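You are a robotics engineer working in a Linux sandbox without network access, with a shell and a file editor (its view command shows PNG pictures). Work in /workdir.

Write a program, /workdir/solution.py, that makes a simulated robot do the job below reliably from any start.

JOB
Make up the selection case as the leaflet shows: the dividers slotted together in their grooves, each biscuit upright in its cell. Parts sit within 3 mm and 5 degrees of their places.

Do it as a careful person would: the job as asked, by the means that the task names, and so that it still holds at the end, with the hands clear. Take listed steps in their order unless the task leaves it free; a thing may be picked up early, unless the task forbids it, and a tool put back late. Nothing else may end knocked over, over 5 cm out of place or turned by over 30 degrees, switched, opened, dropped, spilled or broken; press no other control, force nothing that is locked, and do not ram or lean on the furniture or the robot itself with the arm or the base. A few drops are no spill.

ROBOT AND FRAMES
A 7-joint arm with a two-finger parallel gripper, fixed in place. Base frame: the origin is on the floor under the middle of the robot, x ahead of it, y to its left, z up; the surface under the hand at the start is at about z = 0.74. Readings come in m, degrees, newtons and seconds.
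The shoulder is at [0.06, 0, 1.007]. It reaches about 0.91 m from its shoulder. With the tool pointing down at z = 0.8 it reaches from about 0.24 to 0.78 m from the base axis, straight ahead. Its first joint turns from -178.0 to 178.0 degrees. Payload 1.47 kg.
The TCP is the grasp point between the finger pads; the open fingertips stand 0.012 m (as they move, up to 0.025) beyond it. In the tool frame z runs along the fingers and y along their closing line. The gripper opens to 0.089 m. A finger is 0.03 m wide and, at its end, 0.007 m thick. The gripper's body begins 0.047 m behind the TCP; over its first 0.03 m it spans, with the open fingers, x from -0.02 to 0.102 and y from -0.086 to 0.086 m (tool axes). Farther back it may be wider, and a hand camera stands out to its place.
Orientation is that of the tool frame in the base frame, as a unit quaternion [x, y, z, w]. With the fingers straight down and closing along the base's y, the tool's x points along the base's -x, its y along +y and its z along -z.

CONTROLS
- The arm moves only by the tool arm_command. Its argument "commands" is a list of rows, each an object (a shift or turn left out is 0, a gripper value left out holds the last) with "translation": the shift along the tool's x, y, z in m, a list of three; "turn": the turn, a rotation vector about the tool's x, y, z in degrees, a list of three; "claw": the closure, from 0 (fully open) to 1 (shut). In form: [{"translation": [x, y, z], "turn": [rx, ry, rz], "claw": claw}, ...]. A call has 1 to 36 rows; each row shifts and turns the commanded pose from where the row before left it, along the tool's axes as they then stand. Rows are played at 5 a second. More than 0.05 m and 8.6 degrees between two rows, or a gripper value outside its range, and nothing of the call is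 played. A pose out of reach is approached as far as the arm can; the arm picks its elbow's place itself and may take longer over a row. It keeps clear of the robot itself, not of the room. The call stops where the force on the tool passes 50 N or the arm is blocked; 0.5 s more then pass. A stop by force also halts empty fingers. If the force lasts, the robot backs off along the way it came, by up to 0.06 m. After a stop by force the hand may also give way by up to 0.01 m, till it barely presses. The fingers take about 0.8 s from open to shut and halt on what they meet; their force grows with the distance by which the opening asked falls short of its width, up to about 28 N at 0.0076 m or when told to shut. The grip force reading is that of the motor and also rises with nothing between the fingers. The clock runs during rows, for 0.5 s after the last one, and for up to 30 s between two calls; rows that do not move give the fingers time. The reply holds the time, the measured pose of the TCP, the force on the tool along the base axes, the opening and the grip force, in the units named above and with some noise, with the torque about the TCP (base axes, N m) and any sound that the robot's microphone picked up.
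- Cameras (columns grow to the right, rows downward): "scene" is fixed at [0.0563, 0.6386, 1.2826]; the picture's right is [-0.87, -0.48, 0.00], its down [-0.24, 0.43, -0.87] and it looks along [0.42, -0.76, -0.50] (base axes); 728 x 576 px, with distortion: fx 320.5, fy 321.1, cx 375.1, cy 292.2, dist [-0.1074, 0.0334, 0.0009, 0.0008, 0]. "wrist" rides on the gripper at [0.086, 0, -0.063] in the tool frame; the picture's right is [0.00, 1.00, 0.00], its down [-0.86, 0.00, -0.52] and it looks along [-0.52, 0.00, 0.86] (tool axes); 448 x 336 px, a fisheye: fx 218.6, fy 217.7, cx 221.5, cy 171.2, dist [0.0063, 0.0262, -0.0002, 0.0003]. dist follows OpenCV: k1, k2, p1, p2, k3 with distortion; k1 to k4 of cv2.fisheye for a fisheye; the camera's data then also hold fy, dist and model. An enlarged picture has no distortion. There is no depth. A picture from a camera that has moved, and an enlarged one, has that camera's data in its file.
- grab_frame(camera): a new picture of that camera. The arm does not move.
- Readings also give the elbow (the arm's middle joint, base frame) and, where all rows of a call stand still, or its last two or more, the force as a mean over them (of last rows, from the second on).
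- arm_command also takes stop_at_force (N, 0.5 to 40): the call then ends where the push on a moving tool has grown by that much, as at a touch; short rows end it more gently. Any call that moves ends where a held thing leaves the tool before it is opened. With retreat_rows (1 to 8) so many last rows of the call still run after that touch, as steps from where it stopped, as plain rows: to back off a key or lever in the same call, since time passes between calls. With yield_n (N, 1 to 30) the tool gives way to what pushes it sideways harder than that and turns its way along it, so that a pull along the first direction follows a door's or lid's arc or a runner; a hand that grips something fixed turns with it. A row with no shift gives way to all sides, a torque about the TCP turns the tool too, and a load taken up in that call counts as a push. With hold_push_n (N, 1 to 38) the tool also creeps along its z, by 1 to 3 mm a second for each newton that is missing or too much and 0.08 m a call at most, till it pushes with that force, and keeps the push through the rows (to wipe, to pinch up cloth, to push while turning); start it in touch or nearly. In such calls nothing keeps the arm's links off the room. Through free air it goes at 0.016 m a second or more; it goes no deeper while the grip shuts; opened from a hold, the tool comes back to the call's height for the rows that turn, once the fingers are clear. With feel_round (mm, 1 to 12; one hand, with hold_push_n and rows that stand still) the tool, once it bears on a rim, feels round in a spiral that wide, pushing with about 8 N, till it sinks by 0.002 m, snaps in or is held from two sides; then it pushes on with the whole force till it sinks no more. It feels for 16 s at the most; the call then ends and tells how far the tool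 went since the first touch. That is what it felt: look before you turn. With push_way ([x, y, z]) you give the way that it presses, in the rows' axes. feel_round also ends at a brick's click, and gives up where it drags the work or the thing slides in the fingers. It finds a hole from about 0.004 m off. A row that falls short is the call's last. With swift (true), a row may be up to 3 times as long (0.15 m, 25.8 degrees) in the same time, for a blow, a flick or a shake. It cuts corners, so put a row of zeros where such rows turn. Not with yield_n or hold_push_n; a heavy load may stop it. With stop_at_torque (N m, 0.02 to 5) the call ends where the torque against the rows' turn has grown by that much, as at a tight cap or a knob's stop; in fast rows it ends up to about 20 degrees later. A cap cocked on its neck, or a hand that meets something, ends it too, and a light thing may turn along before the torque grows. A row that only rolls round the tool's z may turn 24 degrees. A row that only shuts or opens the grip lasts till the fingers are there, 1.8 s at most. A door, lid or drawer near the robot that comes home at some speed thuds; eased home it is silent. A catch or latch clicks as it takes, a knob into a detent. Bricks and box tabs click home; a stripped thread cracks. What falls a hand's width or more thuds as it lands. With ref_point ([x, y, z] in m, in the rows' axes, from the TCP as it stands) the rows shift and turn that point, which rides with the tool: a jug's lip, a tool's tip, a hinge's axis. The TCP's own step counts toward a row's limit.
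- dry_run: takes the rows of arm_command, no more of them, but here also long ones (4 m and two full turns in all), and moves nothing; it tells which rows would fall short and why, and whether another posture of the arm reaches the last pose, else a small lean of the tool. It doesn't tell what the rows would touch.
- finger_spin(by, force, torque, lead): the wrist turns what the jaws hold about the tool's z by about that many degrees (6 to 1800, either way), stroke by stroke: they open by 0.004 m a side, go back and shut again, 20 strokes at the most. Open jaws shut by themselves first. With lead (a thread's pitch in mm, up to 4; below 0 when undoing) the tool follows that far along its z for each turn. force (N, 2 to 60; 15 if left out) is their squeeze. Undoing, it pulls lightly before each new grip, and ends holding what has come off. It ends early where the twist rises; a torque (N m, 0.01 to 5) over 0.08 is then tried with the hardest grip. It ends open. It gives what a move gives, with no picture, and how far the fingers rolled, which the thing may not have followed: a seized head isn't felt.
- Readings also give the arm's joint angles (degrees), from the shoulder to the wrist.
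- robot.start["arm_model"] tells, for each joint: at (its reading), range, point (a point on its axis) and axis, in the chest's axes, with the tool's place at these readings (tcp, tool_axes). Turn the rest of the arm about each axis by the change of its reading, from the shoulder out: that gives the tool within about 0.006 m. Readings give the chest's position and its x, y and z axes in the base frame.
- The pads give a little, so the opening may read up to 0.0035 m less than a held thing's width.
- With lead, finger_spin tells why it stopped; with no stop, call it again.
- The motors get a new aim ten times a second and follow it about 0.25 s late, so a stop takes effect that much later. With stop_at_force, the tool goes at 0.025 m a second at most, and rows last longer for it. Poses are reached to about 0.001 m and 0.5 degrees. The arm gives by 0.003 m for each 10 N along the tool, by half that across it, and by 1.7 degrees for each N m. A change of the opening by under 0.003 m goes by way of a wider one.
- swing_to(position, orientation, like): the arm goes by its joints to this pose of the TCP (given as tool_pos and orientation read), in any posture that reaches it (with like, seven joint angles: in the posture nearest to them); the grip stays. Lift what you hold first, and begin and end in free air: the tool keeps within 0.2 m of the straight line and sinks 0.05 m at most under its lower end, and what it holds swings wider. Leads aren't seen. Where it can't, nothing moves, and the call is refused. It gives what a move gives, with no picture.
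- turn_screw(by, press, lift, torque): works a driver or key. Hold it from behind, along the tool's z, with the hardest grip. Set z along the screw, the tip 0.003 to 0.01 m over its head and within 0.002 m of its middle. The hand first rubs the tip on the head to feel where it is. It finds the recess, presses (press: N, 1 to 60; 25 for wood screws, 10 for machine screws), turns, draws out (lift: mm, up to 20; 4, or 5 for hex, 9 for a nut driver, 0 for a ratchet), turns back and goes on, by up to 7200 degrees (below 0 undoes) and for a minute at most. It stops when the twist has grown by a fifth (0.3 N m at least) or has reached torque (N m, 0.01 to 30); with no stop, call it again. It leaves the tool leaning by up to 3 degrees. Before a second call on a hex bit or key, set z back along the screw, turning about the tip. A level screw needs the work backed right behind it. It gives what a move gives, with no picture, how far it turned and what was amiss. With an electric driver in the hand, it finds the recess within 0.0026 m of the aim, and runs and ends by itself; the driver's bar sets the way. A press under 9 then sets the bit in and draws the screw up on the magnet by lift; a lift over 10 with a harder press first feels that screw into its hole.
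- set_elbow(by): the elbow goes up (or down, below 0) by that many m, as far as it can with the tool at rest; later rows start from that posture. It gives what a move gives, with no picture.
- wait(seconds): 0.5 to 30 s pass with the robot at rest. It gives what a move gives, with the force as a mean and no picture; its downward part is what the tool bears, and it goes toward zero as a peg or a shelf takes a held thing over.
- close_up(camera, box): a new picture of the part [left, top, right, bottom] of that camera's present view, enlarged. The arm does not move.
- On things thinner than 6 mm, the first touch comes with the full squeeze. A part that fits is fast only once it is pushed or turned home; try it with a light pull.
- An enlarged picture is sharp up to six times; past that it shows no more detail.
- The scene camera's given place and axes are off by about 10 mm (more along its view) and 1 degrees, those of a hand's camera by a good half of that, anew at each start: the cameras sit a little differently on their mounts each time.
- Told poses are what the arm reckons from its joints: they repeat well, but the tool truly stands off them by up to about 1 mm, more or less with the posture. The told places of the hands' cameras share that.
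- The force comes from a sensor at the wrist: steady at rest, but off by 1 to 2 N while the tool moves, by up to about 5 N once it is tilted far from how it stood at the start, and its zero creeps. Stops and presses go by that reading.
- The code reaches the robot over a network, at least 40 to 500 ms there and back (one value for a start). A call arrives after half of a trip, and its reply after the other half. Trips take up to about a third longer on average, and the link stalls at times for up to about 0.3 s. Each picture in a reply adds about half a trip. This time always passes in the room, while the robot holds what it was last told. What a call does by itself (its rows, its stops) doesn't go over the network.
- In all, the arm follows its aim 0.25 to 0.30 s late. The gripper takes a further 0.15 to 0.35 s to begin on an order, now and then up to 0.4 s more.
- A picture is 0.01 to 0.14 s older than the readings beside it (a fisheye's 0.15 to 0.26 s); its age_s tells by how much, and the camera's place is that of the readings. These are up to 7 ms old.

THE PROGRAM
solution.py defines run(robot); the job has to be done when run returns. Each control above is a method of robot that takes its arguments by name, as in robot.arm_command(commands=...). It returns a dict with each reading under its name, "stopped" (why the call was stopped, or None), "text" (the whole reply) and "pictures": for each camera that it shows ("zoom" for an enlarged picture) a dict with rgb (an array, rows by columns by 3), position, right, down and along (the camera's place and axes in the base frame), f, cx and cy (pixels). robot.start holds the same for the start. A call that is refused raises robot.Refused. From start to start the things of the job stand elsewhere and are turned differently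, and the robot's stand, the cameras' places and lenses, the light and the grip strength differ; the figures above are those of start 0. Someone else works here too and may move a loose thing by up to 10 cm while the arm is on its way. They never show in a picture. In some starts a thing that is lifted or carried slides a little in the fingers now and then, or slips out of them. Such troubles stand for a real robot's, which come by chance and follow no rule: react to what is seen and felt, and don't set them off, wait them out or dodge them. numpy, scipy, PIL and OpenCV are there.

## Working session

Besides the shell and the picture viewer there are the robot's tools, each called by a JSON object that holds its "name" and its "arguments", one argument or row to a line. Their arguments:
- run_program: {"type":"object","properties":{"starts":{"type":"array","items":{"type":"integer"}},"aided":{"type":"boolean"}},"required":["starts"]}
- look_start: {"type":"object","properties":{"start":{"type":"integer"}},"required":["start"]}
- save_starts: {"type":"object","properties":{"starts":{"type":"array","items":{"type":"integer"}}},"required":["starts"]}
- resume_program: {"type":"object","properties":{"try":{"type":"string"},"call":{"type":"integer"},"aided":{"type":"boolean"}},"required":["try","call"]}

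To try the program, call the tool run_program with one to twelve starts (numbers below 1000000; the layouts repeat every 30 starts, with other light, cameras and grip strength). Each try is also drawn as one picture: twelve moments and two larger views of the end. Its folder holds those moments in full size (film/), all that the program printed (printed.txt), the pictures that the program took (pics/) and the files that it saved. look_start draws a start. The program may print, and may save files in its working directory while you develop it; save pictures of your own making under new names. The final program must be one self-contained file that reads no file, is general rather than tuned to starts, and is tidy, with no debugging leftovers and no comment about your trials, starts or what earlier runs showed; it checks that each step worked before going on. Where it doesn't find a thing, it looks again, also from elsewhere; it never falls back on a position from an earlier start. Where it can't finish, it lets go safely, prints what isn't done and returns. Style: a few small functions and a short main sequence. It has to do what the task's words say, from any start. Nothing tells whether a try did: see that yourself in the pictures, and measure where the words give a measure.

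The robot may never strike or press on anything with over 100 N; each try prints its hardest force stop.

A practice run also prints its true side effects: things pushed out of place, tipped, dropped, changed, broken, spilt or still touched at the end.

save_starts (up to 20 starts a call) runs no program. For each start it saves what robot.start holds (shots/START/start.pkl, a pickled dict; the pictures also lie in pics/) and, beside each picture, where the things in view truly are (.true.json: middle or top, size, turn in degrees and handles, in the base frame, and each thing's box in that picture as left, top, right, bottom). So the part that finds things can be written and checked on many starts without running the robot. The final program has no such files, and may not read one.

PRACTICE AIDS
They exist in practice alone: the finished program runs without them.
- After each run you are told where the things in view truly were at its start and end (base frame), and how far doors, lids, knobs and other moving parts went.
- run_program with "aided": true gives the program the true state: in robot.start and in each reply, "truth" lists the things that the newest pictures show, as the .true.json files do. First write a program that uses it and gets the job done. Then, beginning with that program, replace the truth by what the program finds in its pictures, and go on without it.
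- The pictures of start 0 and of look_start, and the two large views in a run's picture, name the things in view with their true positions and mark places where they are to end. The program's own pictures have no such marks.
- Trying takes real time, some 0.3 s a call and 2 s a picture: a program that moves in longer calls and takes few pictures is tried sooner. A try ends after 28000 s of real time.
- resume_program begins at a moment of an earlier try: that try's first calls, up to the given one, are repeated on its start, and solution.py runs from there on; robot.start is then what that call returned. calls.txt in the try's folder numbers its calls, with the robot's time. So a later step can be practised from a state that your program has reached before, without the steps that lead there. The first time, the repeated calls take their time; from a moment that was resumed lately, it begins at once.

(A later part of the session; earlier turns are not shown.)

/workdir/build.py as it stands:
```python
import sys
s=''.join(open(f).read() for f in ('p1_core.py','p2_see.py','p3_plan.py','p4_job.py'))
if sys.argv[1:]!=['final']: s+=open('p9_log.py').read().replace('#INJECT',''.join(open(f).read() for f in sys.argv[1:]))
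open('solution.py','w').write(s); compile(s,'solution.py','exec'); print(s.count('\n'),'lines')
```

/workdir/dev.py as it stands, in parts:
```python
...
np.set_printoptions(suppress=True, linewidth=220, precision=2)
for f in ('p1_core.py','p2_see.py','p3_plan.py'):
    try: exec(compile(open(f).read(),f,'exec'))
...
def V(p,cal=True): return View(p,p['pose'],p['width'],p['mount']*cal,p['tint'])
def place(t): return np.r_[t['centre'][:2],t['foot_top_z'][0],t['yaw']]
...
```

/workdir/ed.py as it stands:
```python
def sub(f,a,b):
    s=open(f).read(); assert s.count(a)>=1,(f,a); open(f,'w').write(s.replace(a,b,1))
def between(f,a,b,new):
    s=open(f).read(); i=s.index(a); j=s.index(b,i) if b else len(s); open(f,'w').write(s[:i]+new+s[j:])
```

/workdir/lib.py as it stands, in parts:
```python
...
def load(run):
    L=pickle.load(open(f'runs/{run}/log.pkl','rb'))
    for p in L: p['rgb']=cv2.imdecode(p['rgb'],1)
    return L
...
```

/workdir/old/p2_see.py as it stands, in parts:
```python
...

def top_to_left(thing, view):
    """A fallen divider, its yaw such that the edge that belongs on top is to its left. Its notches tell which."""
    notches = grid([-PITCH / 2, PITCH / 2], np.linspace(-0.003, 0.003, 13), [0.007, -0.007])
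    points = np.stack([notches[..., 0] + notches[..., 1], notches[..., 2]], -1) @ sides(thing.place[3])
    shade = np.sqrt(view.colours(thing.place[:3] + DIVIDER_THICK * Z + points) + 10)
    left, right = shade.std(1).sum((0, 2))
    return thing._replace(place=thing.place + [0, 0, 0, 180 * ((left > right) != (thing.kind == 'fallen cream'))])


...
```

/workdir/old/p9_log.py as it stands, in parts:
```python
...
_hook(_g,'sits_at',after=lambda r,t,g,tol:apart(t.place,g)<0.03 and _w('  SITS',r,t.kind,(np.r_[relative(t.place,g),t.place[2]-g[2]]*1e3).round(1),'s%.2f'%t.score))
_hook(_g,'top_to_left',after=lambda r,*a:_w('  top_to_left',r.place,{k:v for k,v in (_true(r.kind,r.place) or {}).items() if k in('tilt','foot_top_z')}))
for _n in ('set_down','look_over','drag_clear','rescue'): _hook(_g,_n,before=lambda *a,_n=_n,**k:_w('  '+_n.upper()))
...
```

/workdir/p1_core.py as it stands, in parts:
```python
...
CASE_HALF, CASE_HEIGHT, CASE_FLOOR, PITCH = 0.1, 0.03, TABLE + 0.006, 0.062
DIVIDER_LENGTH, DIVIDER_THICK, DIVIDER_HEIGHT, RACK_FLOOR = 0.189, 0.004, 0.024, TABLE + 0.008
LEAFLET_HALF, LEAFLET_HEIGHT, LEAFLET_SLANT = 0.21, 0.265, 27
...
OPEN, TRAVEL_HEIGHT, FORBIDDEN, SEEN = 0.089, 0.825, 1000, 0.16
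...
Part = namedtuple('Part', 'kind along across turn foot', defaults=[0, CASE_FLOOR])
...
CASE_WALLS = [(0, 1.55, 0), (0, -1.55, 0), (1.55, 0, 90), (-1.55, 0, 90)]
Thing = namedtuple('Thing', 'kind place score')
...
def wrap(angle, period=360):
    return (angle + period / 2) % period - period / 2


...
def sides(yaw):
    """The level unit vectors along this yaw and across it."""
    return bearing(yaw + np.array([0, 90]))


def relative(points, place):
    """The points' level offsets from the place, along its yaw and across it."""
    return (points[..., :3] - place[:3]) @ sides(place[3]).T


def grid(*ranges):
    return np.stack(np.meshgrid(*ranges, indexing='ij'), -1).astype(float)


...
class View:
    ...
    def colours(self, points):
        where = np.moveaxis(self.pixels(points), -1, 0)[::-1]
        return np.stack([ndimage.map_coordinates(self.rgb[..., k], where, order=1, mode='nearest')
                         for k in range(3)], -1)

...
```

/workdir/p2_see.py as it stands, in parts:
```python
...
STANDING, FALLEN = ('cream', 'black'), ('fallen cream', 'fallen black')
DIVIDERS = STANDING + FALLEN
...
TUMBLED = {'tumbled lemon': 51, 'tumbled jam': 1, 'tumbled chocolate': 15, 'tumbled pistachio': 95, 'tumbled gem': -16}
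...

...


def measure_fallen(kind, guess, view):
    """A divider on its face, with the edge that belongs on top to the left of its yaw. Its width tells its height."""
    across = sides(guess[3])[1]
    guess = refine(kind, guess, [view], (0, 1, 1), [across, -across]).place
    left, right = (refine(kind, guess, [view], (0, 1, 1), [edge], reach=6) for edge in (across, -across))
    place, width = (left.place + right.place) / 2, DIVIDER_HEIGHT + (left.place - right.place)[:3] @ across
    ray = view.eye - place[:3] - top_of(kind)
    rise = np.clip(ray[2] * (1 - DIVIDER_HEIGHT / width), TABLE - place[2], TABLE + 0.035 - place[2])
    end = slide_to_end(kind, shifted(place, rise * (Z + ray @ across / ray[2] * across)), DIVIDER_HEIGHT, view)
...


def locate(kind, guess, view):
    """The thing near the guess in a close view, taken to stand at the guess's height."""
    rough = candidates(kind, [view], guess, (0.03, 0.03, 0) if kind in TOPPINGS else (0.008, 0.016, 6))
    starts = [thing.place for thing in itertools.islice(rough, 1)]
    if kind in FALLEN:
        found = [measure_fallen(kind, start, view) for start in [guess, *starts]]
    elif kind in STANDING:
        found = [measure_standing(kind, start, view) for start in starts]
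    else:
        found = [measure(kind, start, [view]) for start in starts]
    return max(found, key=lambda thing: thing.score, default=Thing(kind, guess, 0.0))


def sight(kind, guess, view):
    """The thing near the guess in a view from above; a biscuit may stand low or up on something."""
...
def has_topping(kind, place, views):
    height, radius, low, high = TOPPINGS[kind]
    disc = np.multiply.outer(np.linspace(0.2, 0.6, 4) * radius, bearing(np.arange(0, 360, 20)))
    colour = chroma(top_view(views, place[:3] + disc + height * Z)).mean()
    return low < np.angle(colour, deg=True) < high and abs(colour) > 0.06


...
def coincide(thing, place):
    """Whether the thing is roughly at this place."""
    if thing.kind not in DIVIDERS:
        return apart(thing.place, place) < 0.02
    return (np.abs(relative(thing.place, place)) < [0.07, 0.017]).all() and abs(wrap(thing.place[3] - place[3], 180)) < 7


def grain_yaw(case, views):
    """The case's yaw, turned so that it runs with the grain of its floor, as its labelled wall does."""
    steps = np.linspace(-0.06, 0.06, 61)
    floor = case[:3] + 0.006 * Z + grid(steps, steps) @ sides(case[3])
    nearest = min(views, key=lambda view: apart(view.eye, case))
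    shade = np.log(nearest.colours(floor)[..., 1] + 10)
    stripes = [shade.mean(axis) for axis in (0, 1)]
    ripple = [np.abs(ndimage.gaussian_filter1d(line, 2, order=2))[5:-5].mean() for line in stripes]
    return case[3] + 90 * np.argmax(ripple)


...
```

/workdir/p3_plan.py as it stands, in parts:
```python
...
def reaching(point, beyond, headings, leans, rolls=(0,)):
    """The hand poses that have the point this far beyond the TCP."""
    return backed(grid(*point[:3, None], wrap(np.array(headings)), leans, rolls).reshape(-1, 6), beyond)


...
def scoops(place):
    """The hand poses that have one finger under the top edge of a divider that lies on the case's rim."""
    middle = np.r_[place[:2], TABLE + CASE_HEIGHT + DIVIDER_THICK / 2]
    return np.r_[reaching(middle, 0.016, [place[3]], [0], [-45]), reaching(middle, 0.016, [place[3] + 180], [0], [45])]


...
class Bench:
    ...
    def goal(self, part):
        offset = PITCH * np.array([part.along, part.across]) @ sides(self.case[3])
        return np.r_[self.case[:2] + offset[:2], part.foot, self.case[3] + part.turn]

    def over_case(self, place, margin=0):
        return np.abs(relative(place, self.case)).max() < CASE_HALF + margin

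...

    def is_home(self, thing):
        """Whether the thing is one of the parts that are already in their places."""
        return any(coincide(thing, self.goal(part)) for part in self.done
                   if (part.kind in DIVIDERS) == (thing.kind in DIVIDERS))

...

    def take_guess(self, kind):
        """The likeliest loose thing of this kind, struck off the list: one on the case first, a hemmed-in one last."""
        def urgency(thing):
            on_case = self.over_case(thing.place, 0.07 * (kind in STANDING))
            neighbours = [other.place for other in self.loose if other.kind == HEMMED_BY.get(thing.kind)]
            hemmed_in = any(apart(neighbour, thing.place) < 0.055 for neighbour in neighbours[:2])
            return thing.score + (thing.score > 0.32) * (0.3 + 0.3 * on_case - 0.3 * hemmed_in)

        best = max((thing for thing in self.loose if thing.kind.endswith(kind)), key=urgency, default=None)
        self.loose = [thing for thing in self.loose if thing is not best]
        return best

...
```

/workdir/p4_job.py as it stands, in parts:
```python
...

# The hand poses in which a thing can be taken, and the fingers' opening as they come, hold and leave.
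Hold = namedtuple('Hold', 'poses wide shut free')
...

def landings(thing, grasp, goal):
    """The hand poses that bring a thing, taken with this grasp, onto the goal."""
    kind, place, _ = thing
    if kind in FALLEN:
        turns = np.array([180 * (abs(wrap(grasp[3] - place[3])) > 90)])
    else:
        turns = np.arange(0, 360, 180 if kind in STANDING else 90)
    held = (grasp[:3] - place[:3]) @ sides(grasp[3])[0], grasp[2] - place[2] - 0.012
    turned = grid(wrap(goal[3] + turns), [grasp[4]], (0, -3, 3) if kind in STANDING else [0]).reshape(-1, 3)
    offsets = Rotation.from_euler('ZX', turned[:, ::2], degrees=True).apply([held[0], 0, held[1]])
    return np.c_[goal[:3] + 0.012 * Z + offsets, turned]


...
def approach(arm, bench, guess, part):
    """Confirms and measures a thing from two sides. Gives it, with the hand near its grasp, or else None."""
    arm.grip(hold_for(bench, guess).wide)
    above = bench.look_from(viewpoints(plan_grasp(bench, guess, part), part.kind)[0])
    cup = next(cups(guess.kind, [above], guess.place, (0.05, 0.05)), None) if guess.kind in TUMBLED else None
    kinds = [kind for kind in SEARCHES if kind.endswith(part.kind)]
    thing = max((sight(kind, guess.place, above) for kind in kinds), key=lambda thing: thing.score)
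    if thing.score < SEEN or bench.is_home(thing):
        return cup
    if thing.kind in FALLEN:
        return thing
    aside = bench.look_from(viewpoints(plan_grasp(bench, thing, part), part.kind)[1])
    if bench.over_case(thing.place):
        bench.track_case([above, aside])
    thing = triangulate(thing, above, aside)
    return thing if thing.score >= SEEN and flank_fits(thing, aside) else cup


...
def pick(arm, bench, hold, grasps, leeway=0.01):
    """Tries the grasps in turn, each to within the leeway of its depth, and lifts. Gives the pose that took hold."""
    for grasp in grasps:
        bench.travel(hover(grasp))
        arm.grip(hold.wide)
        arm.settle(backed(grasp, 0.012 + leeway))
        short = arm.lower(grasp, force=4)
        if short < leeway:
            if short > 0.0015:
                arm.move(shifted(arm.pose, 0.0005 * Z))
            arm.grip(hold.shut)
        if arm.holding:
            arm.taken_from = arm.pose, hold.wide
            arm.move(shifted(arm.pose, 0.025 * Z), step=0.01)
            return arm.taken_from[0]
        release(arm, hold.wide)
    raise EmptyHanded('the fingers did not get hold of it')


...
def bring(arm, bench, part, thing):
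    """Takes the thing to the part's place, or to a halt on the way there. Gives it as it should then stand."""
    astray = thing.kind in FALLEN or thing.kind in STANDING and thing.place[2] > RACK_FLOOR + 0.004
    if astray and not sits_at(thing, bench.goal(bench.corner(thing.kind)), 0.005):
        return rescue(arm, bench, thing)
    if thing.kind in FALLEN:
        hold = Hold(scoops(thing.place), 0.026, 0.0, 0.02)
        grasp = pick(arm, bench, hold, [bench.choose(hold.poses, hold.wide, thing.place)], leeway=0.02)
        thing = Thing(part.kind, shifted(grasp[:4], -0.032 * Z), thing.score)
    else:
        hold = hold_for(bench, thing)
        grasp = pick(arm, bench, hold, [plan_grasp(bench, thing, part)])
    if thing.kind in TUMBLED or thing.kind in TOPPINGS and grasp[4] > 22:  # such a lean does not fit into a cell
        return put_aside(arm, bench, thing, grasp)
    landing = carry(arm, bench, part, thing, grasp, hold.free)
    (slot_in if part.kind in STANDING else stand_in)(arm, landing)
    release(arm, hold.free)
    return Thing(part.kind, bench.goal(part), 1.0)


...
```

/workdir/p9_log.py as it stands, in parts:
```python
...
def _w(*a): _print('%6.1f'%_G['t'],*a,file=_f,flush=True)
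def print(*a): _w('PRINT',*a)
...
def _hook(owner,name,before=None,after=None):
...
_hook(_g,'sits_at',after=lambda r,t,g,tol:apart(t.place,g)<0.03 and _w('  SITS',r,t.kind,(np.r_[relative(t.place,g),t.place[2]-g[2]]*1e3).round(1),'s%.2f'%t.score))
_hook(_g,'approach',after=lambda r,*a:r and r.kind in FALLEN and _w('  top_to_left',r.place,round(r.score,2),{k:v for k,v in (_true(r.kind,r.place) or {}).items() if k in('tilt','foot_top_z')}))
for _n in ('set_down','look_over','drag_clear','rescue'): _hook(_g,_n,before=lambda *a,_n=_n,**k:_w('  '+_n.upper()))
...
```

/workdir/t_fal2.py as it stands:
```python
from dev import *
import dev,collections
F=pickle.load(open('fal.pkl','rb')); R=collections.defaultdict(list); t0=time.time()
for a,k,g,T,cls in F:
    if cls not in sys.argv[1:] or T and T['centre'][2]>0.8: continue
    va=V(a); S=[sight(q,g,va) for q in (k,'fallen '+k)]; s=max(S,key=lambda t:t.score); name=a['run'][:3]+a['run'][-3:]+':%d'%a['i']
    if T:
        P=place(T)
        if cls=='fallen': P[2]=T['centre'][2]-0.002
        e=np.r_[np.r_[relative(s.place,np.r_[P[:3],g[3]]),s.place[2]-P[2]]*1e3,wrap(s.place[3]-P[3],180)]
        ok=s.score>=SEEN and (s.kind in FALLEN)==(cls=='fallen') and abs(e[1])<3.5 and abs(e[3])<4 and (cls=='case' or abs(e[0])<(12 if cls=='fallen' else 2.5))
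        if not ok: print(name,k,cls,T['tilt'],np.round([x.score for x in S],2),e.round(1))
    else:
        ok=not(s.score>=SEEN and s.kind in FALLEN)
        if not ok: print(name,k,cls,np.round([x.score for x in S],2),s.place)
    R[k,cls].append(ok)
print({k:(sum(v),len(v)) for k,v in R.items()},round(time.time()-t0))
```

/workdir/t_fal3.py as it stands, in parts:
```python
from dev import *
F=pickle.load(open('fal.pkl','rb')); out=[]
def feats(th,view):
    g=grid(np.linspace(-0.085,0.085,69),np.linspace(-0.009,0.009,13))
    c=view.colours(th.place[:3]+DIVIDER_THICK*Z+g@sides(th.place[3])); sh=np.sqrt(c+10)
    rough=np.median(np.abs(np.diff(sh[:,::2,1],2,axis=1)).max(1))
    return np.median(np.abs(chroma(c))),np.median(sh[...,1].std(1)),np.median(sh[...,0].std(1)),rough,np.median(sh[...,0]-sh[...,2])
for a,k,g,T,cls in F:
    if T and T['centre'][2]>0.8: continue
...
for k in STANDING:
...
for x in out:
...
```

```bash
cd /workdir && python3 - <<'E'
from ed import *
between('p2_see.py','def notching(','def measure_fallen(','''def face_marks(place, view):
    """How much more the left half of a fallen divider's face looks notched than its right, and how streaky it is."""
    steps = np.arange(-160, 161) * 0.0005
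    points = place[:3] + DIVIDER_THICK * Z + grid(steps, np.linspace(0.009, -0.009, 7)) @ sides(place[3])
    face = np.sqrt(view.colours(points) + 10)
    halves = np.array([face[:, :3], face[:, 4:]]).mean(2)
    cuts = ((halves[:, 8:-8] - halves[:, :-16]) * (halves[:, 8:-8] - halves[:, 16:])).sum(-1)
    left, right = sum(np.sqrt(cuts[:, np.abs(steps[8:-8] - notch) < 0.005].max(1, initial=0))
                      for notch in (-PITCH / 2, PITCH / 2))
    return left - right, np.median(np.abs(np.diff(face[..., 1], 2)).max(1))


''')
between('p2_see.py','    notched = notching(','def locate(','''    notched, streaky = face_marks(end.place, view)
    score = min(1.5 * end.score, min(left.score, right.score) + 0.18, 0.13 * abs(notched), 0.7 - 0.6 * streaky) - 0.1
    return Thing(kind, end.place + [0, 0, 0, 180 * ((notched > 0) != (kind == 'fallen cream'))], score)


''')
sub('p9_log.py',"_hook(_g,'top_to_left',after=lambda r,*a:_w('  top_to_left',r.place,","_hook(_g,'approach',after=lambda r,*a:r and r.kind in FALLEN and _w('  top_to_left',r.place,round(r.score,2),")
E
python3 t_fal2.py fallen none rack case; python3 t_fal3.py | tail -n +3
```

```text
015t31:20 cream case 0 [-0.09 -0.1 ] [-8.5 27.2  2.  -0.2]
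018t64:27 cream case 12 [-0.1  -0.58] [19.7 -1.2  2.   0.1]
018t65:58 cream fallen 61 [-0.04 -0.08] [  1.2   9.3 -16.    0.4]
018t67:13 cream rack 0 [0.   0.01] [-24.5  25.6  27.   -0.9]
022t60:13 cream case 12 [-0.1  -0.84] [ 3.9 -0.1  2.  -0.4]
022t62:41 black rack 1 [ 0.28 -0.2 ] [  2.9   1.4 -21.   -0.8]
022t62:87 black fallen 77 [-0.06 -0.26] [-1.  12.6 -4.  -3. ]
022t65:51 cream fallen 90 [0.03 0.14] [ 0.3 -0.5  2.   0.5]
022t65:52 cream fallen 90 [ 0.02 -0.1 ] [  0.9  10.  -22.    0.1]
022t65:61 cream fallen 90 [ 0.09 -0.1 ] [  1.4  10.1 -22.    0.1]
022t66:60 black rack 0 [ 0.32 -0.42] [ -8.  -19.7   0.   -9.6]
022t66:64 black rack 0 [ 0.35 -0.05] [  3.3  -0.8 -22.    0.4]
022t66:88 black rack 0 [-0.1 -0.1] [22.1 -1.4 -9.   0.5]
022t66:100 black rack 0 [ 0.33 -0.21] [  2.6  -1.3 -22.    0.2]
{('cream', 'rack'): (np.int64(62), 63), ('cream', 'case'): (np.int64(67), 70), ('cream', 'fallen'): (np.int64(102), 106), ('black', 'rack'): (np.int64(47), 52), ('black', 'case'): (27, 27), ('black', 'fallen'): (np.int64(42), 43), ('black', 'none'): (180, 180), ('cream', 'none'): (18, 18)} 67
015t49:22 black case 0.12 [0.18 0.34 0.49 0.74 1.07]
018t63:67 black none 0.15 [0.3  0.68 0.76 0.74 1.63]
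022t62:68 black none 0.16 [0.3  0.42 0.51 0.28 1.72]
022t62:102 black none 0.11 [0.32 0.72 0.67 0.8  1.66]
022t68:42 black none 0.14 [0.43 0.66 0.74 0.57 1.7 ]
```

```bash
cd /workdir && python3 - <<'E'
from ed import *
between('p3_plan.py','    def is_home(','    def take_guess(','''    def is_fixture(self, thing):
        """Whether the thing is where a wall of the case is, or a part that is already in its place."""
        fixtures = self.done + [Part('black', *wall) for wall in CASE_WALLS]
        return any(coincide(thing, self.goal(part)) for part in fixtures
                   if (part.kind in DIVIDERS) == (thing.kind in DIVIDERS))

    def plausible(self, thing):
        """Rules out the leaflet's prints, what is built into the case, and what is listed already."""
        kind, place, score = thing
        back, side = relative(place, self.leaflet)
        if back > -0.02 and abs(side) < LEAFLET_HALF + 0.02:
            return False
        if self.is_fixture(thing) and not (kind in FALLEN and score > 0.42):
            return False
        if kind not in DIVIDERS:
            return kind in TUMBLED or has_topping(kind, place, self.views)
        return not any(coincide(thing, other.place) for other in self.loose if other.kind == kind or other.score > score)

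''')
sub('p4_job.py','''    if thing.score < SEEN or bench.is_home(thing):
        return cup
    if thing.kind in FALLEN:
        return thing
''','''    if thing.score >= SEEN and thing.kind in FALLEN:
        return thing
    if thing.score < SEEN or bench.is_fixture(thing):
        return cup
''')
sub('p4_job.py','''        if arm.holding:
            arm.taken_from''','''        if arm.holding and arm.opening < 1.2 * hold.shut + 0.006 - 0.0035 * (hold.shut == 0.02):
            arm.taken_from''')
E
cat > t_x.py <<'E'
from dev import *
F=pickle.load(open('fal.pkl','rb')); n=0
src=open('old/p2_see.py').read(); exec(src[src.index('def top_to_left'):src.index('def grain_yaw')])
for a,k,g,T,cls in F:
    if cls!='fallen' or T['centre'][2]>0.8: continue
    va=V(a); s=sight('fallen '+k,g,va)
    if s.score>SEEN:
        n+=1
        if abs(top_to_left(s,va).place[3]-s.place[3])>1: print(a['run'],a['i'],k,face_marks(s.place,va))
print(n)
E
python3 t_x.py; cat t_list.py
```

```text
022_start60 52 black (np.float32(-7.467302), np.float32(0.42088127))
144
from dev import *
D=logs(*sys.argv[1:])
for r,L in D.items():
    b=Bench(None); b.views=[V(p) for p in L[:4]]; t=time.time(); b.find_furniture(); b.list_loose([*STANDING]); 
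    print(r[-2:],' '.join('%s(%.2f,%.2f)%.2f'%(t.kind[0],*t.place[:2],t.score) for t in b.loose),b.take_guess('cream').place[:2],round(time.time()-t))
```

```bash
cd /workdir && python3 - <<'E'
from ed import *
sub('p4_job.py','''        if arm.holding and arm.opening < 1.2 * hold.shut + 0.006 - 0.0035 * (hold.shut == 0.02):''','''        if arm.holding and arm.opening < hold.widest:''')
between('p4_job.py','# The hand poses in which','def landings(','''# The hand poses in which a thing can be taken, the fingers' opening as they come, squeeze and leave, and the widest
# opening that they can show with nothing but that thing between them.
Hold = namedtuple('Hold', 'poses wide shut free widest', defaults=[0.046])
BY_FACES, BY_EDGES = (0.026, 0.0, 0.02, 0.0065), (0.033, 0.02, 0.033, 0.0265)


def hold_for(bench, thing):
    kind, place, _ = thing
    foot, lengthwise = place[:3], place[3] + np.array([0, 180])
    if kind in STANDING:
        return Hold(reaching(foot + 0.018 * Z, 0.014, lengthwise, range(0, 36, 5), (0, -3, 3)), *BY_FACES)
    if kind in FALLEN:
        return Hold(reaching(foot - 0.004 * Z, 0.0247, lengthwise, range(0, 36, 5)), *BY_EDGES)
    if bench.over_case(place) and foot[2] < CASE_FLOOR + 0.01:
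        inward = -np.clip(wrap(relative(place, bench.case), PITCH), -0.0025, 0.0025) @ sides(bench.case[3])
        tips, headings = np.r_[foot[:2], CASE_FLOOR + 0.0185] + inward, bench.case[3] + np.arange(0, 360, 90)
        return Hold(reaching(tips, 0.0237, headings, range(0, 21, 5)), 0.0425, 0.032, 0.0425)
    if kind in TUMBLED:
        return Hold(reaching(foot + 0.015 * Z, 0.016, lengthwise, (-15, 20, 40, 60)), 0.064, 0.033, 0.054)
    headings = range(-150, 151, 10)
    return Hold(np.r_[reaching(foot + 0.0155 * Z, 0.0237, headings, range(0, 21, 5)),
                      reaching(foot + 0.0175 * Z, 0.018, headings, range(25, 71, 5))], 0.054, 0.034, 0.0425)


''')
sub('p4_job.py','Hold(scoops(thing.place), 0.026, 0.0, 0.02)','Hold(scoops(thing.place), *BY_FACES)')
E
grep -h "picked" runs/015*/trace.txt | awk '{print $(NF-1), int($NF)}' | sort | uniq -c | sort -k2,2 -k3,3n | awk '{printf "%s/%sN:%s ", $2,$3,$1}'; python3 build.py
```

```text
0.0/20N:1 0.0039/25N:2 0.0039/26N:2 0.004/21N:3 0.004/22N:5 0.004/23N:1 0.004/25N:18 0.004/26N:13 0.036/12N:1 0.0387/15N:1 0.0391/16N:1 0.0392/11N:2 0.0392/13N:2 0.0392/14N:2 0.0392/16N:1 0.0393/15N:1 0.0393/16N:2 0.0396/11N:1 0.0396/12N:1 0.0396/13N:3 0.0396/15N:2 0.0396/16N:5 0.0396/17N:2 0.0396/21N:1 0.0399/16N:3 0.04/11N:1 0.04/12N:5 0.04/13N:4 0.04/14N:2 0.04/16N:7 0.04/17N:1 1150 lines
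```

{"name": "run_program", "arguments": {
  "starts": [90,91,92,93,94,95,96,97,98,99,100,101],
  "aided": true
}}

```text
start 90: the program ran to its end; ended at 520 s after 351 calls; force stops 0; side effects: none; picture: runs/023_start90/film.png
truly, at the start (base frame, m): selection case middle [0.597, 0.047, 0.755], turned -98.0 degrees; cream divider middle [0.568, 0.287, 0.76], turned -66.0 degrees; cream divider middle [0.605, 0.303, 0.76], turned -66.0 degrees; black divider middle [0.641, 0.319, 0.76], turned -66.0 degrees; black divider middle [0.678, 0.335, 0.76], turned -66.0 degrees; iced gem middle [0.652, -0.277, 0.757], turned 69.0 degrees; chocolate cup middle [0.36, 0.091, 0.754], turned -144.0 degrees; pistachio macaron middle [0.786, -0.192, 0.754], turned 39.0 degrees; jam drop middle [0.329, -0.243, 0.754], turned 66.0 degrees; lemon round middle [0.82, -0.29, 0.754], turned -80.0 degrees; jam drop middle [0.529, -0.131, 0.757], turned -56.0 degrees; pistachio macaron middle [0.687, -0.13, 0.757], turned -33.0 degrees; chocolate cup middle [0.402, -0.166, 0.754], turned 4.0 degrees; iced gem middle [0.412, -0.012, 0.754], turned 157.0 degrees; baking tray middle [0.593, -0.202, 0.744], turned -90.0 degrees
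truly, at the end (base frame, m): selection case middle [0.593, 0.047, 0.755], turned -98.0 degrees; cream divider middle [0.562, 0.051, 0.758], turned -98.0 degrees; cream divider middle [0.624, 0.042, 0.758], turned -98.0 degrees; black divider middle [0.598, 0.077, 0.758], turned -8.0 degrees; black divider middle [0.589, 0.016, 0.758], turned -8.0 degrees; iced gem middle [0.541, 0.116, 0.759], turned 60.0 degrees; chocolate cup middle [0.655, 0.039, 0.759], turned -153.0 degrees; pistachio macaron middle [0.663, 0.099, 0.759], turned -9.0 degrees; jam drop middle [0.583, -0.014, 0.759], turned 57.0 degrees; lemon round middle [0.592, 0.046, 0.759], turned -137.0 degrees; jam drop middle [0.602, 0.108, 0.759], turned -64.0 degrees; pistachio macaron middle [0.523, -0.005, 0.759], turned -42.0 degrees; chocolate cup middle [0.531, 0.056, 0.759], turned -3.0 degrees; iced gem middle [0.646, -0.024, 0.759], turned 149.0 degrees; baking tray middle [0.593, -0.202, 0.744], turned -90.0 degrees

start 91: the program ran to its end; ended at 472 s after 330 calls; force stops 0; side effects: none; picture: runs/023_start91/film.png
truly, at the start (base frame, m): selection case middle [0.594, 0.262, 0.755], turned -94.0 degrees; cream divider middle [0.533, 0.494, 0.76], turned -97.0 degrees; cream divider middle [0.572, 0.489, 0.76], turned -97.0 degrees; black divider middle [0.612, 0.484, 0.76], turned -97.0 degrees; black divider middle [0.652, 0.48, 0.76], turned -97.0 degrees; iced gem middle [0.428, 0.309, 0.754], turned 7.0 degrees; chocolate cup middle [0.356, 0.217, 0.754], turned -145.0 degrees; pistachio macaron middle [0.508, 0.075, 0.757], turned 169.0 degrees; jam drop middle [0.587, -0.146, 0.754], turned -158.0 degrees; lemon round middle [0.729, -0.124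, 0.754], turned 49.0 degrees; jam drop middle [0.374, 0.059, 0.754], turned -135.0 degrees; pistachio macaron middle [0.764, -0.036, 0.754], turned 180.0 degrees; chocolate cup middle [0.434, -0.073, 0.754], turned -74.0 degrees; iced gem middle [0.607, 0.052, 0.757], turned 152.0 degrees; baking tray middle [0.593, -0.002, 0.744], turned -90.0 degrees
truly, at the end (base frame, m): selection case middle [0.589, 0.263, 0.755], turned -94.0 degrees; cream divider middle [0.558, 0.265, 0.758], turned -94.0 degrees; cream divider middle [0.621, 0.26, 0.758], turned -94.0 degrees; black divider middle [0.587, 0.232, 0.758], turned 176.0 degrees; black divider middle [0.591, 0.294, 0.758], turned 176.0 degrees; iced gem middle [0.646, 0.197, 0.759], turned 6.0 degrees; chocolate cup middle [0.651, 0.259, 0.759], turned -150.0 degrees; pistachio macaron middle [0.524, 0.206, 0.759], turned 165.0 degrees; jam drop middle [0.594, 0.325, 0.759], turned -163.0 degrees; lemon round middle [0.588, 0.263, 0.759], turned 46.0 degrees; jam drop middle [0.585, 0.201, 0.759], turned -138.0 degrees; pistachio macaron middle [0.656, 0.32, 0.759], turned -164.0 degrees; chocolate cup middle [0.529, 0.266, 0.759], turned -80.0 degrees; iced gem middle [0.532, 0.328, 0.759], turned 147.0 degrees; baking tray middle [0.593, -0.002, 0.744], turned -90.0 degrees

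start 92: the program ran to its end; ended at 505 s after 343 calls; force stops 0; side effects: none; picture: runs/023_start92/film.png
truly, at the start (base frame, m): selection case middle [0.611, 0.048, 0.755], turned -77.0 degrees; cream divider middle [0.566, 0.282, 0.76], turned -85.0 degrees; cream divider middle [0.605, 0.286, 0.76], turned -85.0 degrees; black divider middle [0.645, 0.289, 0.76], turned -85.0 degrees; black divider middle [0.685, 0.293, 0.76], turned -85.0 degrees; iced gem middle [0.369, -0.186, 0.754], turned -41.0 degrees; chocolate cup middle [0.398, -0.309, 0.754], turned -53.0 degrees; pistachio macaron middle [0.536, -0.273, 0.757], turned 110.0 degrees; jam drop middle [0.416, -0.095, 0.754], turned 74.0 degrees; lemon round middle [0.63, -0.284, 0.757], turned -7.0 degrees; jam drop middle [0.856, -0.208, 0.754], turned 109.0 degrees; pistachio macaron middle [0.428, 0.125, 0.754], turned -31.0 degrees; chocolate cup middle [0.443, 0.034, 0.754], turned 13.0 degrees; iced gem middle [0.596, -0.198, 0.757], turned 102.0 degrees; baking tray middle [0.593, -0.202, 0.744], turned -90.0 degrees
truly, at the end (base frame, m): selection case middle [0.609, 0.049, 0.755], turned -77.0 degrees; cream divider middle [0.579, 0.042, 0.758], turned -77.0 degrees; cream divider middle [0.639, 0.056, 0.758], turned -77.0 degrees; black divider middle [0.616, 0.018, 0.758], turned -167.0 degrees; black divider middle [0.602, 0.079, 0.758], turned 13.0 degrees; iced gem middle [0.683, 0.001, 0.759], turned -28.0 degrees; chocolate cup middle [0.669, 0.061, 0.759], turned -43.0 degrees; pistachio macaron middle [0.655, 0.121, 0.759], turned 123.0 degrees; jam drop middle [0.596, 0.108, 0.759], turned 87.0 degrees; lemon round middle [0.609,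 0.048, 0.759], turned 56.0 degrees; jam drop middle [0.623, -0.013, 0.759], turned 160.0 degrees; pistachio macaron middle [0.562, -0.024, 0.759], turned -19.0 degrees; chocolate cup middle [0.549, 0.035, 0.759], turned 25.0 degrees; iced gem middle [0.535, 0.094, 0.759], turned 115.0 degrees; baking tray middle [0.593, -0.202, 0.744], turned -90.0 degrees; selection leaflet middle [0.848, 0.055, 0.873], turned -90.0 degrees

start 93: the program ran to its end; ended at 634 s after 385 calls; force stops 0; side effects: none; picture: runs/023_start93/film.png
truly, at the start (base frame, m): selection case middle [0.52, 0.055, 0.755], turned -79.0 degrees; cream divider middle [0.585, 0.308, 0.76], turned -103.0 degrees; cream divider middle [0.624, 0.299, 0.76], turned -103.0 degrees; black divider middle [0.663, 0.29, 0.76], turned -103.0 degrees; black divider middle [0.702, 0.281, 0.76], turned -103.0 degrees; iced gem middle [0.594, -0.185, 0.757], turned 3.0 degrees; chocolate cup middle [0.52, -0.132, 0.757], turned 127.0 degrees; pistachio macaron middle [0.671, -0.114, 0.757], turned -133.0 degrees; jam drop middle [0.804, -0.248, 0.754], turned -8.0 degrees; lemon round middle [0.546, -0.256, 0.757], turned -115.0 degrees; jam drop middle [0.689, -0.026, 0.754], turned -131.0 degrees; pistachio macaron middle [0.575, -0.338, 0.754], turned 118.0 degrees; chocolate cup middle [0.365, -0.284, 0.754], turned 36.0 degrees; iced gem middle [0.397, -0.108, 0.754], turned 75.0 degrees; baking tray middle [0.593, -0.202, 0.744], turned -90.0 degrees
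truly, at the end (base frame, m): selection case middle [0.518, 0.054, 0.755], turned -80.0 degrees; cream divider middle [0.487, 0.049, 0.758], turned -80.0 degrees; cream divider middle [0.549, 0.059, 0.758], turned -80.0 degrees; black divider middle [0.523, 0.024, 0.758], turned -170.0 degrees; black divider middle [0.512, 0.085, 0.758], turned -170.0 degrees; iced gem middle [0.445, 0.105, 0.759], turned 13.0 degrees; chocolate cup middle [0.456, 0.044, 0.759], turned 135.0 degrees; pistachio macaron middle [0.467, -0.018, 0.759], turned -122.0 degrees; jam drop middle [0.506, 0.114, 0.759], turned -76.0 degrees; lemon round middle [0.518, 0.054, 0.759], turned -108.0 degrees; jam drop middle [0.528, -0.009, 0.759], turned -119.0 degrees; pistachio macaron middle [0.568, 0.126, 0.759], turned 131.0 degrees; chocolate cup middle [0.579, 0.064, 0.759], turned 45.0 degrees; iced gem middle [0.589, 0.004, 0.759], turned 87.0 degrees; baking tray middle [0.593, -0.202, 0.744], turned -90.0 degrees; selection leaflet middle [0.869, 0.041, 0.873], turned -88.0 degrees

start 94: the program ran to its end; ended at 600 s after 370 calls; force stops 0; side effects: none; picture: runs/023_start94/film.png
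truly, at the start (base frame, m): selection case middle [0.583, 0.085, 0.755], turned -89.0 degrees; cream divider middle [0.523, 0.304, 0.76], turned -60.0 degrees; cream divider middle [0.558, 0.324, 0.76], turned -60.0 degrees; black divider middle [0.593, 0.344, 0.76], turned -60.0 degrees; black divider middle [0.627, 0.364, 0.76], turned -60.0 degrees; iced gem middle [0.581, -0.158, 0.757], turned 78.0 degrees; chocolate cup middle [0.349, -0.233, 0.754], turned 18.0 degrees; pistachio macaron middle [0.649, -0.211, 0.757], turned 101.0 degrees; jam drop middle [0.57, -0.24, 0.757], turned 124.0 degrees; lemon round middle [0.764, -0.16, 0.754], turned 139.0 degrees; jam drop middle [0.383, 0.074, 0.754], turned 130.0 degrees; pistachio macaron middle [0.753, -0.279, 0.754], turned -117.0 degrees; chocolate cup middle [0.4, -0.012, 0.754], turned 108.0 degrees; iced gem middle [0.511, -0.17, 0.757], turned -15.0 degrees; baking tray middle [0.593, -0.152, 0.744], turned -90.0 degrees
truly, at the end (base frame, m): selection case middle [0.583, 0.085, 0.755], turned -89.0 degrees; cream divider middle [0.552, 0.084, 0.758], turned -89.0 degrees; cream divider middle [0.615, 0.085, 0.758], turned -89.0 degrees; black divider middle [0.583, 0.115, 0.758], turned 1.0 degrees; black divider middle [0.584, 0.054, 0.758], turned 1.0 degrees; iced gem middle [0.52, 0.146, 0.759], turned 79.0 degrees; chocolate cup middle [0.645, 0.086, 0.759], turned 19.0 degrees; pistachio macaron middle [0.523, 0.022, 0.759], turned 102.0 degrees; jam drop middle [0.582, 0.145, 0.759], turned 125.0 degrees; lemon round middle [0.584, 0.085, 0.759], turned 177.0 degrees; jam drop middle [0.584, 0.022, 0.759], turned 128.0 degrees; pistachio macaron middle [0.644, 0.149, 0.759], turned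 -47.0 degrees; chocolate cup middle [0.521, 0.085, 0.759], turned 107.0 degrees; iced gem middle [0.646, 0.023, 0.759], turned -12.0 degrees; baking tray middle [0.593, -0.152, 0.744], turned -90.0 degrees; selection leaflet middle [0.846, 0.111, 0.873], turned -89.0 degrees

start 95: the program ran to its end; ended at 509 s after 344 calls; force stops 0; side effects: none; picture: runs/023_start95/film.png
truly, at the start (base frame, m): selection case middle [0.596, 0.208, 0.755], turned -90.0 degrees; cream divider middle [0.468, 0.462, 0.76], turned -97.0 degrees; cream divider middle [0.508, 0.457, 0.76], turned -97.0 degrees; black divider middle [0.548, 0.453, 0.76], turned -97.0 degrees; black divider middle [0.588, 0.448, 0.76], turned -97.0 degrees; iced gem middle [0.439, 0.187, 0.754], turned 117.0 degrees; chocolate cup middle [0.331, 0.026, 0.754], turned 0.0 degrees; pistachio macaron middle [0.852, -0.17, 0.754], turned -107.0 degrees; jam drop middle [0.563, -0.135, 0.757], turned -44.0 degrees; lemon round middle [0.69, -0.106, 0.757], turned -84.0 degrees; jam drop middle [0.363, 0.123, 0.754], turned 131.0 degrees; pistachio macaron middle [0.669, 0.03, 0.757], turned 11.0 degrees; chocolate cup middle [0.521, -0.009, 0.757], turned 5.0 degrees; iced gem middle [0.419, -0.05, 0.754], turned 12.0 degrees; divider rack middle [0.528, 0.455, 0.748], turned -97.0 degrees
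truly, at the end (base frame, m): selection case middle [0.596, 0.208, 0.755], turned -90.0 degrees; cream divider middle [0.564, 0.207, 0.758], turned -90.0 degrees; cream divider middle [0.627, 0.207, 0.758], turned -90.0 degrees; black divider middle [0.596, 0.177, 0.758], turned -180.0 degrees; black divider middle [0.595, 0.238, 0.758], turned -180.0 degrees; iced gem middle [0.534, 0.269, 0.759], turned 119.0 degrees; chocolate cup middle [0.658, 0.208, 0.759], turned -1.0 degrees; pistachio macaron middle [0.657, 0.27, 0.759], turned -56.0 degrees; jam drop middle [0.596, 0.269, 0.759], turned -44.0 degrees; lemon round middle [0.595, 0.208, 0.759], turned -5.0 degrees; jam drop middle [0.595, 0.145, 0.759], turned 130.0 degrees; pistachio macaron middle [0.534, 0.144, 0.759], turned 11.0 degrees; chocolate cup middle [0.534, 0.208, 0.759], turned 7.0 degrees; iced gem middle [0.658, 0.146, 0.759], turned 12.0 degrees; baking tray middle [0.594, -0.045, 0.744], turned -90.0 degrees

start 96: the program ran to its end; ended at 507 s after 349 calls; force stops 0; side effects: none; picture: runs/023_start96/film.png
truly, at the start (base frame, m): selection case middle [0.504, 0.156, 0.755], turned -90.0 degrees; cream divider middle [0.552, 0.373, 0.76], turned -71.0 degrees; cream divider middle [0.589, 0.386, 0.76], turned -71.0 degrees; black divider middle [0.627, 0.399, 0.76], turned -71.0 degrees; black divider middle [0.665, 0.412, 0.76], turned -71.0 degrees; iced gem middle [0.86, -0.156, 0.754], turned 12.0 degrees; chocolate cup middle [0.676, 0.221, 0.754], turned 126.0 degrees; pistachio macaron middle [0.672, -0.164, 0.757], turned 44.0 degrees; jam drop middle [0.532, -0.108, 0.757], turned -142.0 degrees; lemon round middle [0.777, -0.128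, 0.754], turned 124.0 degrees; jam drop middle [0.406, -0.119, 0.754], turned -163.0 degrees; pistachio macaron middle [0.431, -0.216, 0.754], turned -114.0 degrees; chocolate cup middle [0.614, -0.236, 0.754], turned 159.0 degrees; iced gem middle [0.396, -0.047, 0.754], turned -14.0 degrees; fuse cap middle [0.528, 0.561, 0.751], turned 90.0 degrees; divider rack middle [0.608, 0.393, 0.748], turned -71.0 degrees
truly, at the end (base frame, m): selection case middle [0.501, 0.156, 0.755], turned -90.0 degrees; cream divider middle [0.47, 0.156, 0.758], turned -90.0 degrees; cream divider middle [0.533, 0.157, 0.758], turned -90.0 degrees; black divider middle [0.501, 0.125, 0.758], turned 0.0 degrees; black divider middle [0.501, 0.187, 0.758], turned -180.0 degrees; iced gem middle [0.563, 0.095, 0.759], turned 12.0 degrees; chocolate cup middle [0.439, 0.157, 0.759], turned 125.0 degrees; pistachio macaron middle [0.439, 0.094, 0.759], turned 45.0 degrees; jam drop middle [0.502, 0.218, 0.759], turned -144.0 degrees; lemon round middle [0.5, 0.157, 0.759], turned 94.0 degrees; jam drop middle [0.5, 0.095, 0.759], turned -164.0 degrees; pistachio macaron middle [0.563, 0.219, 0.759], turned -114.0 degrees; chocolate cup middle [0.564, 0.157, 0.759], turned 159.0 degrees; iced gem middle [0.439, 0.219, 0.759], turned -13.0 degrees; baking tray middle [0.593, -0.102, 0.744], turned -90.0 degrees

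start 97: the program ran to its end; ended at 541 s after 356 calls; force stops 0; side effects: none; picture: runs/023_start97/film.png
truly, at the start (base frame, m): selection case middle [0.63, 0.256, 0.755], turned -87.0 degrees; cream divider middle [0.422, 0.475, 0.76], turned -70.0 degrees; cream divider middle [0.459, 0.489, 0.76], turned -70.0 degrees; black divider middle [0.497, 0.503, 0.76], turned -70.0 degrees; black divider middle [0.534, 0.517, 0.76], turned -70.0 degrees; iced gem middle [0.527, 0.069, 0.757], turned 131.0 degrees; chocolate cup middle [0.343, 0.077, 0.754], turned 148.0 degrees; pistachio macaron middle [0.59, 0.002, 0.757], turned -96.0 degrees; jam drop middle [0.561, -0.077, 0.757], turned -150.0 degrees; lemon round middle [0.809, -0.048, 0.754], turned 48.0 degrees; jam drop middle [0.407, -0.048, 0.754], turned -66.0 degrees; pistachio macaron middle [0.38, 0.184, 0.754], turned 172.0 degrees; chocolate cup middle [0.604, 0.062, 0.757], turned 90.0 degrees; iced gem middle [0.657, -0.038, 0.757], turned -98.0 degrees; divider rack middle [0.478, 0.496, 0.748], turned -70.0 degrees
truly, at the end (base frame, m): selection case middle [0.629, 0.257, 0.755], turned -87.0 degrees; cream divider middle [0.597, 0.256, 0.758], turned -87.0 degrees; cream divider middle [0.66, 0.259, 0.758], turned -87.0 degrees; black divider middle [0.63, 0.227, 0.758], turned 3.0 degrees; black divider middle [0.627, 0.288, 0.758], turned 3.0 degrees; iced gem middle [0.565, 0.315, 0.759], turned 133.0 degrees; chocolate cup middle [0.691, 0.26, 0.759], turned 150.0 degrees; pistachio macaron middle [0.57, 0.193, 0.759], turned -94.0 degrees; jam drop middle [0.626, 0.318, 0.759], turned -146.0 degrees; lemon round middle [0.629, 0.258, 0.759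], turned 44.0 degrees; jam drop middle [0.632, 0.195, 0.759], turned -62.0 degrees; pistachio macaron middle [0.688, 0.323, 0.759], turned 174.0 degrees; chocolate cup middle [0.567, 0.254, 0.759], turned 93.0 degrees; iced gem middle [0.695, 0.198, 0.759], turned -97.0 degrees; baking tray middle [0.593, -0.002, 0.744], turned -90.0 degrees

start 98: the program ran to its end; ended at 546 s after 331 calls; force stops 0; side effects: none; picture: runs/023_start98/film.png
truly, at the start (base frame, m): selection case middle [0.499, 0.166, 0.755], turned -1.0 degrees; cream divider middle [0.572, 0.399, 0.76], turned -87.0 degrees; cream divider middle [0.612, 0.401, 0.76], turned -87.0 degrees; black divider middle [0.652, 0.402, 0.76], turned -87.0 degrees; black divider middle [0.692, 0.404, 0.76], turned -87.0 degrees; iced gem middle [0.361, -0.14, 0.754], turned 45.0 degrees; chocolate cup middle [0.576, -0.174, 0.757], turned -10.0 degrees; pistachio macaron middle [0.668, -0.053, 0.757], turned -175.0 degrees; jam drop middle [0.642, -0.179, 0.757], turned -66.0 degrees; lemon round middle [0.766, -0.235, 0.754], turned -168.0 degrees; jam drop middle [0.676, 0.105, 0.754], turned 20.0 degrees; pistachio macaron middle [0.552, -0.107, 0.757], turned 165.0 degrees; chocolate cup middle [0.44, -0.203, 0.754], turned 61.0 degrees; iced gem middle [0.817, -0.169, 0.754], turned -87.0 degrees; baking tray middle [0.593, -0.102, 0.744], turned -90.0 degrees; selection leaflet middle [0.863, 0.155, 0.873], turned -89.0 degrees
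truly, at the end (base frame, m): selection case middle [0.498, 0.166, 0.755], turned -1.0 degrees; cream divider middle [0.499, 0.196, 0.758], turned -1.0 degrees; cream divider middle [0.498, 0.134, 0.758], turned -1.0 degrees; black divider middle [0.467, 0.166, 0.758], turned -91.0 degrees; black divider middle [0.53, 0.164, 0.758], turned -91.0 degrees; iced gem middle [0.435, 0.105, 0.759], turned 44.0 degrees; chocolate cup middle [0.5, 0.227, 0.759], turned -12.0 degrees; pistachio macaron middle [0.559, 0.103, 0.759], turned -176.0 degrees; jam drop middle [0.56, 0.164, 0.759], turned -67.0 degrees; lemon round middle [0.499, 0.166, 0.759], turned -108.0 degrees; jam drop middle [0.436, 0.166, 0.759], turned 18.0 degrees; pistachio macaron middle [0.437, 0.228, 0.759], turned 166.0 degrees; chocolate cup middle [0.498, 0.104, 0.759], turned 58.0 degrees; iced gem middle [0.562, 0.227, 0.759], turned -8.0 degrees; baking tray middle [0.593, -0.102, 0.744], turned -90.0 degrees

start 99: the program ran to its end; ended at 684 s after 359 calls; force stops 0; side effects: none; picture: runs/023_start99/film.png
truly, at the start (base frame, m): selection case middle [0.596, 0.163, 0.755], turned -96.0 degrees; cream divider middle [0.497, 0.385, 0.76], turned -80.0 degrees; cream divider middle [0.537, 0.391, 0.76], turned -80.0 degrees; black divider middle [0.576, 0.398, 0.76], turned -80.0 degrees; black divider middle [0.616, 0.405, 0.76], turned -80.0 degrees; iced gem middle [0.592, -0.176, 0.757], turned 99.0 degrees; chocolate cup middle [0.314, -0.107, 0.754], turned 136.0 degrees; pistachio macaron middle [0.533, -0.183, 0.757], turned 80.0 degrees; jam drop middle [0.762, -0.122, 0.754], turned 81.0 degrees; lemon round middle [0.87, -0.127, 0.754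], turned -36.0 degrees; jam drop middle [0.408, 0.099, 0.754], turned -31.0 degrees; pistachio macaron middle [0.566, -0.08, 0.757], turned 44.0 degrees; chocolate cup middle [0.382, -0.001, 0.754], turned 41.0 degrees; iced gem middle [0.666, -0.032, 0.757], turned 26.0 degrees; baking tray middle [0.593, -0.102, 0.744], turned -90.0 degrees; divider rack middle [0.556, 0.395, 0.748], turned -80.0 degrees
truly, at the end (base frame, m): selection case middle [0.597, 0.163, 0.755], turned -96.0 degrees; cream divider middle [0.566, 0.166, 0.758], turned -96.0 degrees; cream divider middle [0.629, 0.159, 0.758], turned -96.0 degrees; black divider middle [0.6, 0.193, 0.758], turned -6.0 degrees; black divider middle [0.594, 0.132, 0.758], turned -5.0 degrees; iced gem middle [0.542, 0.23, 0.759], turned 95.0 degrees; chocolate cup middle [0.66, 0.157, 0.759], turned 131.0 degrees; pistachio macaron middle [0.53, 0.108, 0.759], turned 117.0 degrees; jam drop middle [0.591, 0.101, 0.759], turned 117.0 degrees; lemon round middle [0.597, 0.163, 0.759], turned -40.0 degrees; jam drop middle [0.604, 0.223, 0.759], turned -37.0 degrees; pistachio macaron middle [0.665, 0.219, 0.759], turned 38.0 degrees; chocolate cup middle [0.536, 0.169, 0.759], turned 34.0 degrees; iced gem middle [0.654, 0.095, 0.759], turned 21.0 degrees; baking tray middle [0.593, -0.102, 0.744], turned -90.0 degrees

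start 100: the program ran to its end; ended at 607 s after 345 calls; force stops 0; side effects: none; picture: runs/023_start100/film.png
truly, at the start (base frame, m): selection case middle [0.592, 0.099, 0.755], turned 101.0 degrees; cream divider middle [0.487, 0.351, 0.76], turned -88.0 degrees; cream divider middle [0.527, 0.352, 0.76], turned -88.0 degrees; black divider middle [0.567, 0.354, 0.76], turned -88.0 degrees; black divider middle [0.607, 0.355, 0.76], turned -88.0 degrees; iced gem middle [0.718, -0.212, 0.757], turned -40.0 degrees; chocolate cup middle [0.763, 0.074, 0.754], turned -22.0 degrees; pistachio macaron middle [0.631, -0.108, 0.757], turned 44.0 degrees; jam drop middle [0.615, -0.288, 0.754], turned 171.0 degrees; lemon round middle [0.421, -0.158, 0.754], turned -13.0 degrees; jam drop middle [0.901, -0.215, 0.754], turned -26.0 degrees; pistachio macaron middle [0.446, -0.26, 0.754], turned 57.0 degrees; chocolate cup middle [0.401, -0.008, 0.754], turned 121.0 degrees; iced gem middle [0.547, -0.104, 0.757], turned 50.0 degrees; baking tray middle [0.643, -0.152, 0.744], turned -90.0 degrees
truly, at the end (base frame, m): selection case middle [0.591, 0.099, 0.755], turned 101.0 degrees; cream divider middle [0.56, 0.093, 0.758], turned -79.0 degrees; cream divider middle [0.622, 0.104, 0.758], turned -79.0 degrees; black divider middle [0.585, 0.129, 0.758], turned 11.0 degrees; black divider middle [0.597, 0.068, 0.758], turned -169.0 degrees; iced gem middle [0.663, 0.049, 0.759], turned -29.0 degrees; chocolate cup middle [0.53, 0.087, 0.759], turned 26.0 degrees; pistachio macaron middle [0.541, 0.026, 0.759], turned 55.0 degrees; jam drop middle [0.58, 0.159, 0.759], turned 160.0 degrees; lemon round middle [0.591, 0.098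, 0.759], turned 48.0 degrees; jam drop middle [0.602, 0.037, 0.759], turned -24.0 degrees; pistachio macaron middle [0.64, 0.171, 0.759], turned 67.0 degrees; chocolate cup middle [0.651, 0.111, 0.759], turned 133.0 degrees; iced gem middle [0.52, 0.148, 0.759], turned 63.0 degrees; baking tray middle [0.642, -0.152, 0.744], turned -90.0 degrees

start 101: the program ran to its end; ended at 570 s after 353 calls; force stops 0; side effects: none; picture: runs/023_start101/film.png
truly, at the start (base frame, m): selection case middle [0.656, 0.055, 0.755], turned -95.0 degrees; cream divider middle [0.602, 0.279, 0.76], turned -84.0 degrees; cream divider middle [0.641, 0.283, 0.76], turned -84.0 degrees; black divider middle [0.681, 0.287, 0.76], turned -84.0 degrees; black divider middle [0.721, 0.291, 0.76], turned -84.0 degrees; iced gem middle [0.727, -0.227, 0.757], turned -39.0 degrees; chocolate cup middle [0.483, 0.205, 0.754], turned -93.0 degrees; pistachio macaron middle [0.568, -0.27, 0.757], turned 7.0 degrees; jam drop middle [0.464, -0.266, 0.754], turned -155.0 degrees; lemon round middle [0.427, -0.123, 0.754], turned 161.0 degrees; jam drop middle [0.713, -0.111, 0.757], turned 141.0 degrees; pistachio macaron middle [0.443, -0.028, 0.754], turned -85.0 degrees; chocolate cup middle [0.589, -0.2, 0.757], turned -97.0 degrees; iced gem middle [0.922, -0.128, 0.754], turned 53.0 degrees; divider rack middle [0.661, 0.285, 0.748], turned -84.0 degrees; baking tray middle [0.643, -0.202, 0.744], turned -90.0 degrees
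truly, at the end (base frame, m): selection case middle [0.656, 0.055, 0.755], turned -95.0 degrees; cream divider middle [0.625, 0.058, 0.758], turned -95.0 degrees; cream divider middle [0.687, 0.052, 0.758], turned -95.0 degrees; black divider middle [0.653, 0.024, 0.758], turned -5.0 degrees; black divider middle [0.659, 0.086, 0.758], turned -6.0 degrees; iced gem middle [0.599, 0.122, 0.759], turned -43.0 degrees; chocolate cup middle [0.717, 0.05, 0.759], turned -99.0 degrees; pistachio macaron middle [0.588, 0.0, 0.759], turned 3.0 degrees; jam drop middle [0.661, 0.116, 0.759], turned -160.0 degrees; lemon round middle [0.656, 0.055, 0.759], turned 157.0 degrees; jam drop middle [0.65, -0.006, 0.759], turned 137.0 degrees; pistachio macaron middle [0.724, 0.111, 0.759], turned -89.0 degrees; chocolate cup middle [0.594, 0.061, 0.759], turned -105.0 degrees; iced gem middle [0.712, -0.014, 0.759], turned 108.0 degrees; baking tray middle [0.643, -0.202, 0.744], turned -90.0 degrees
```

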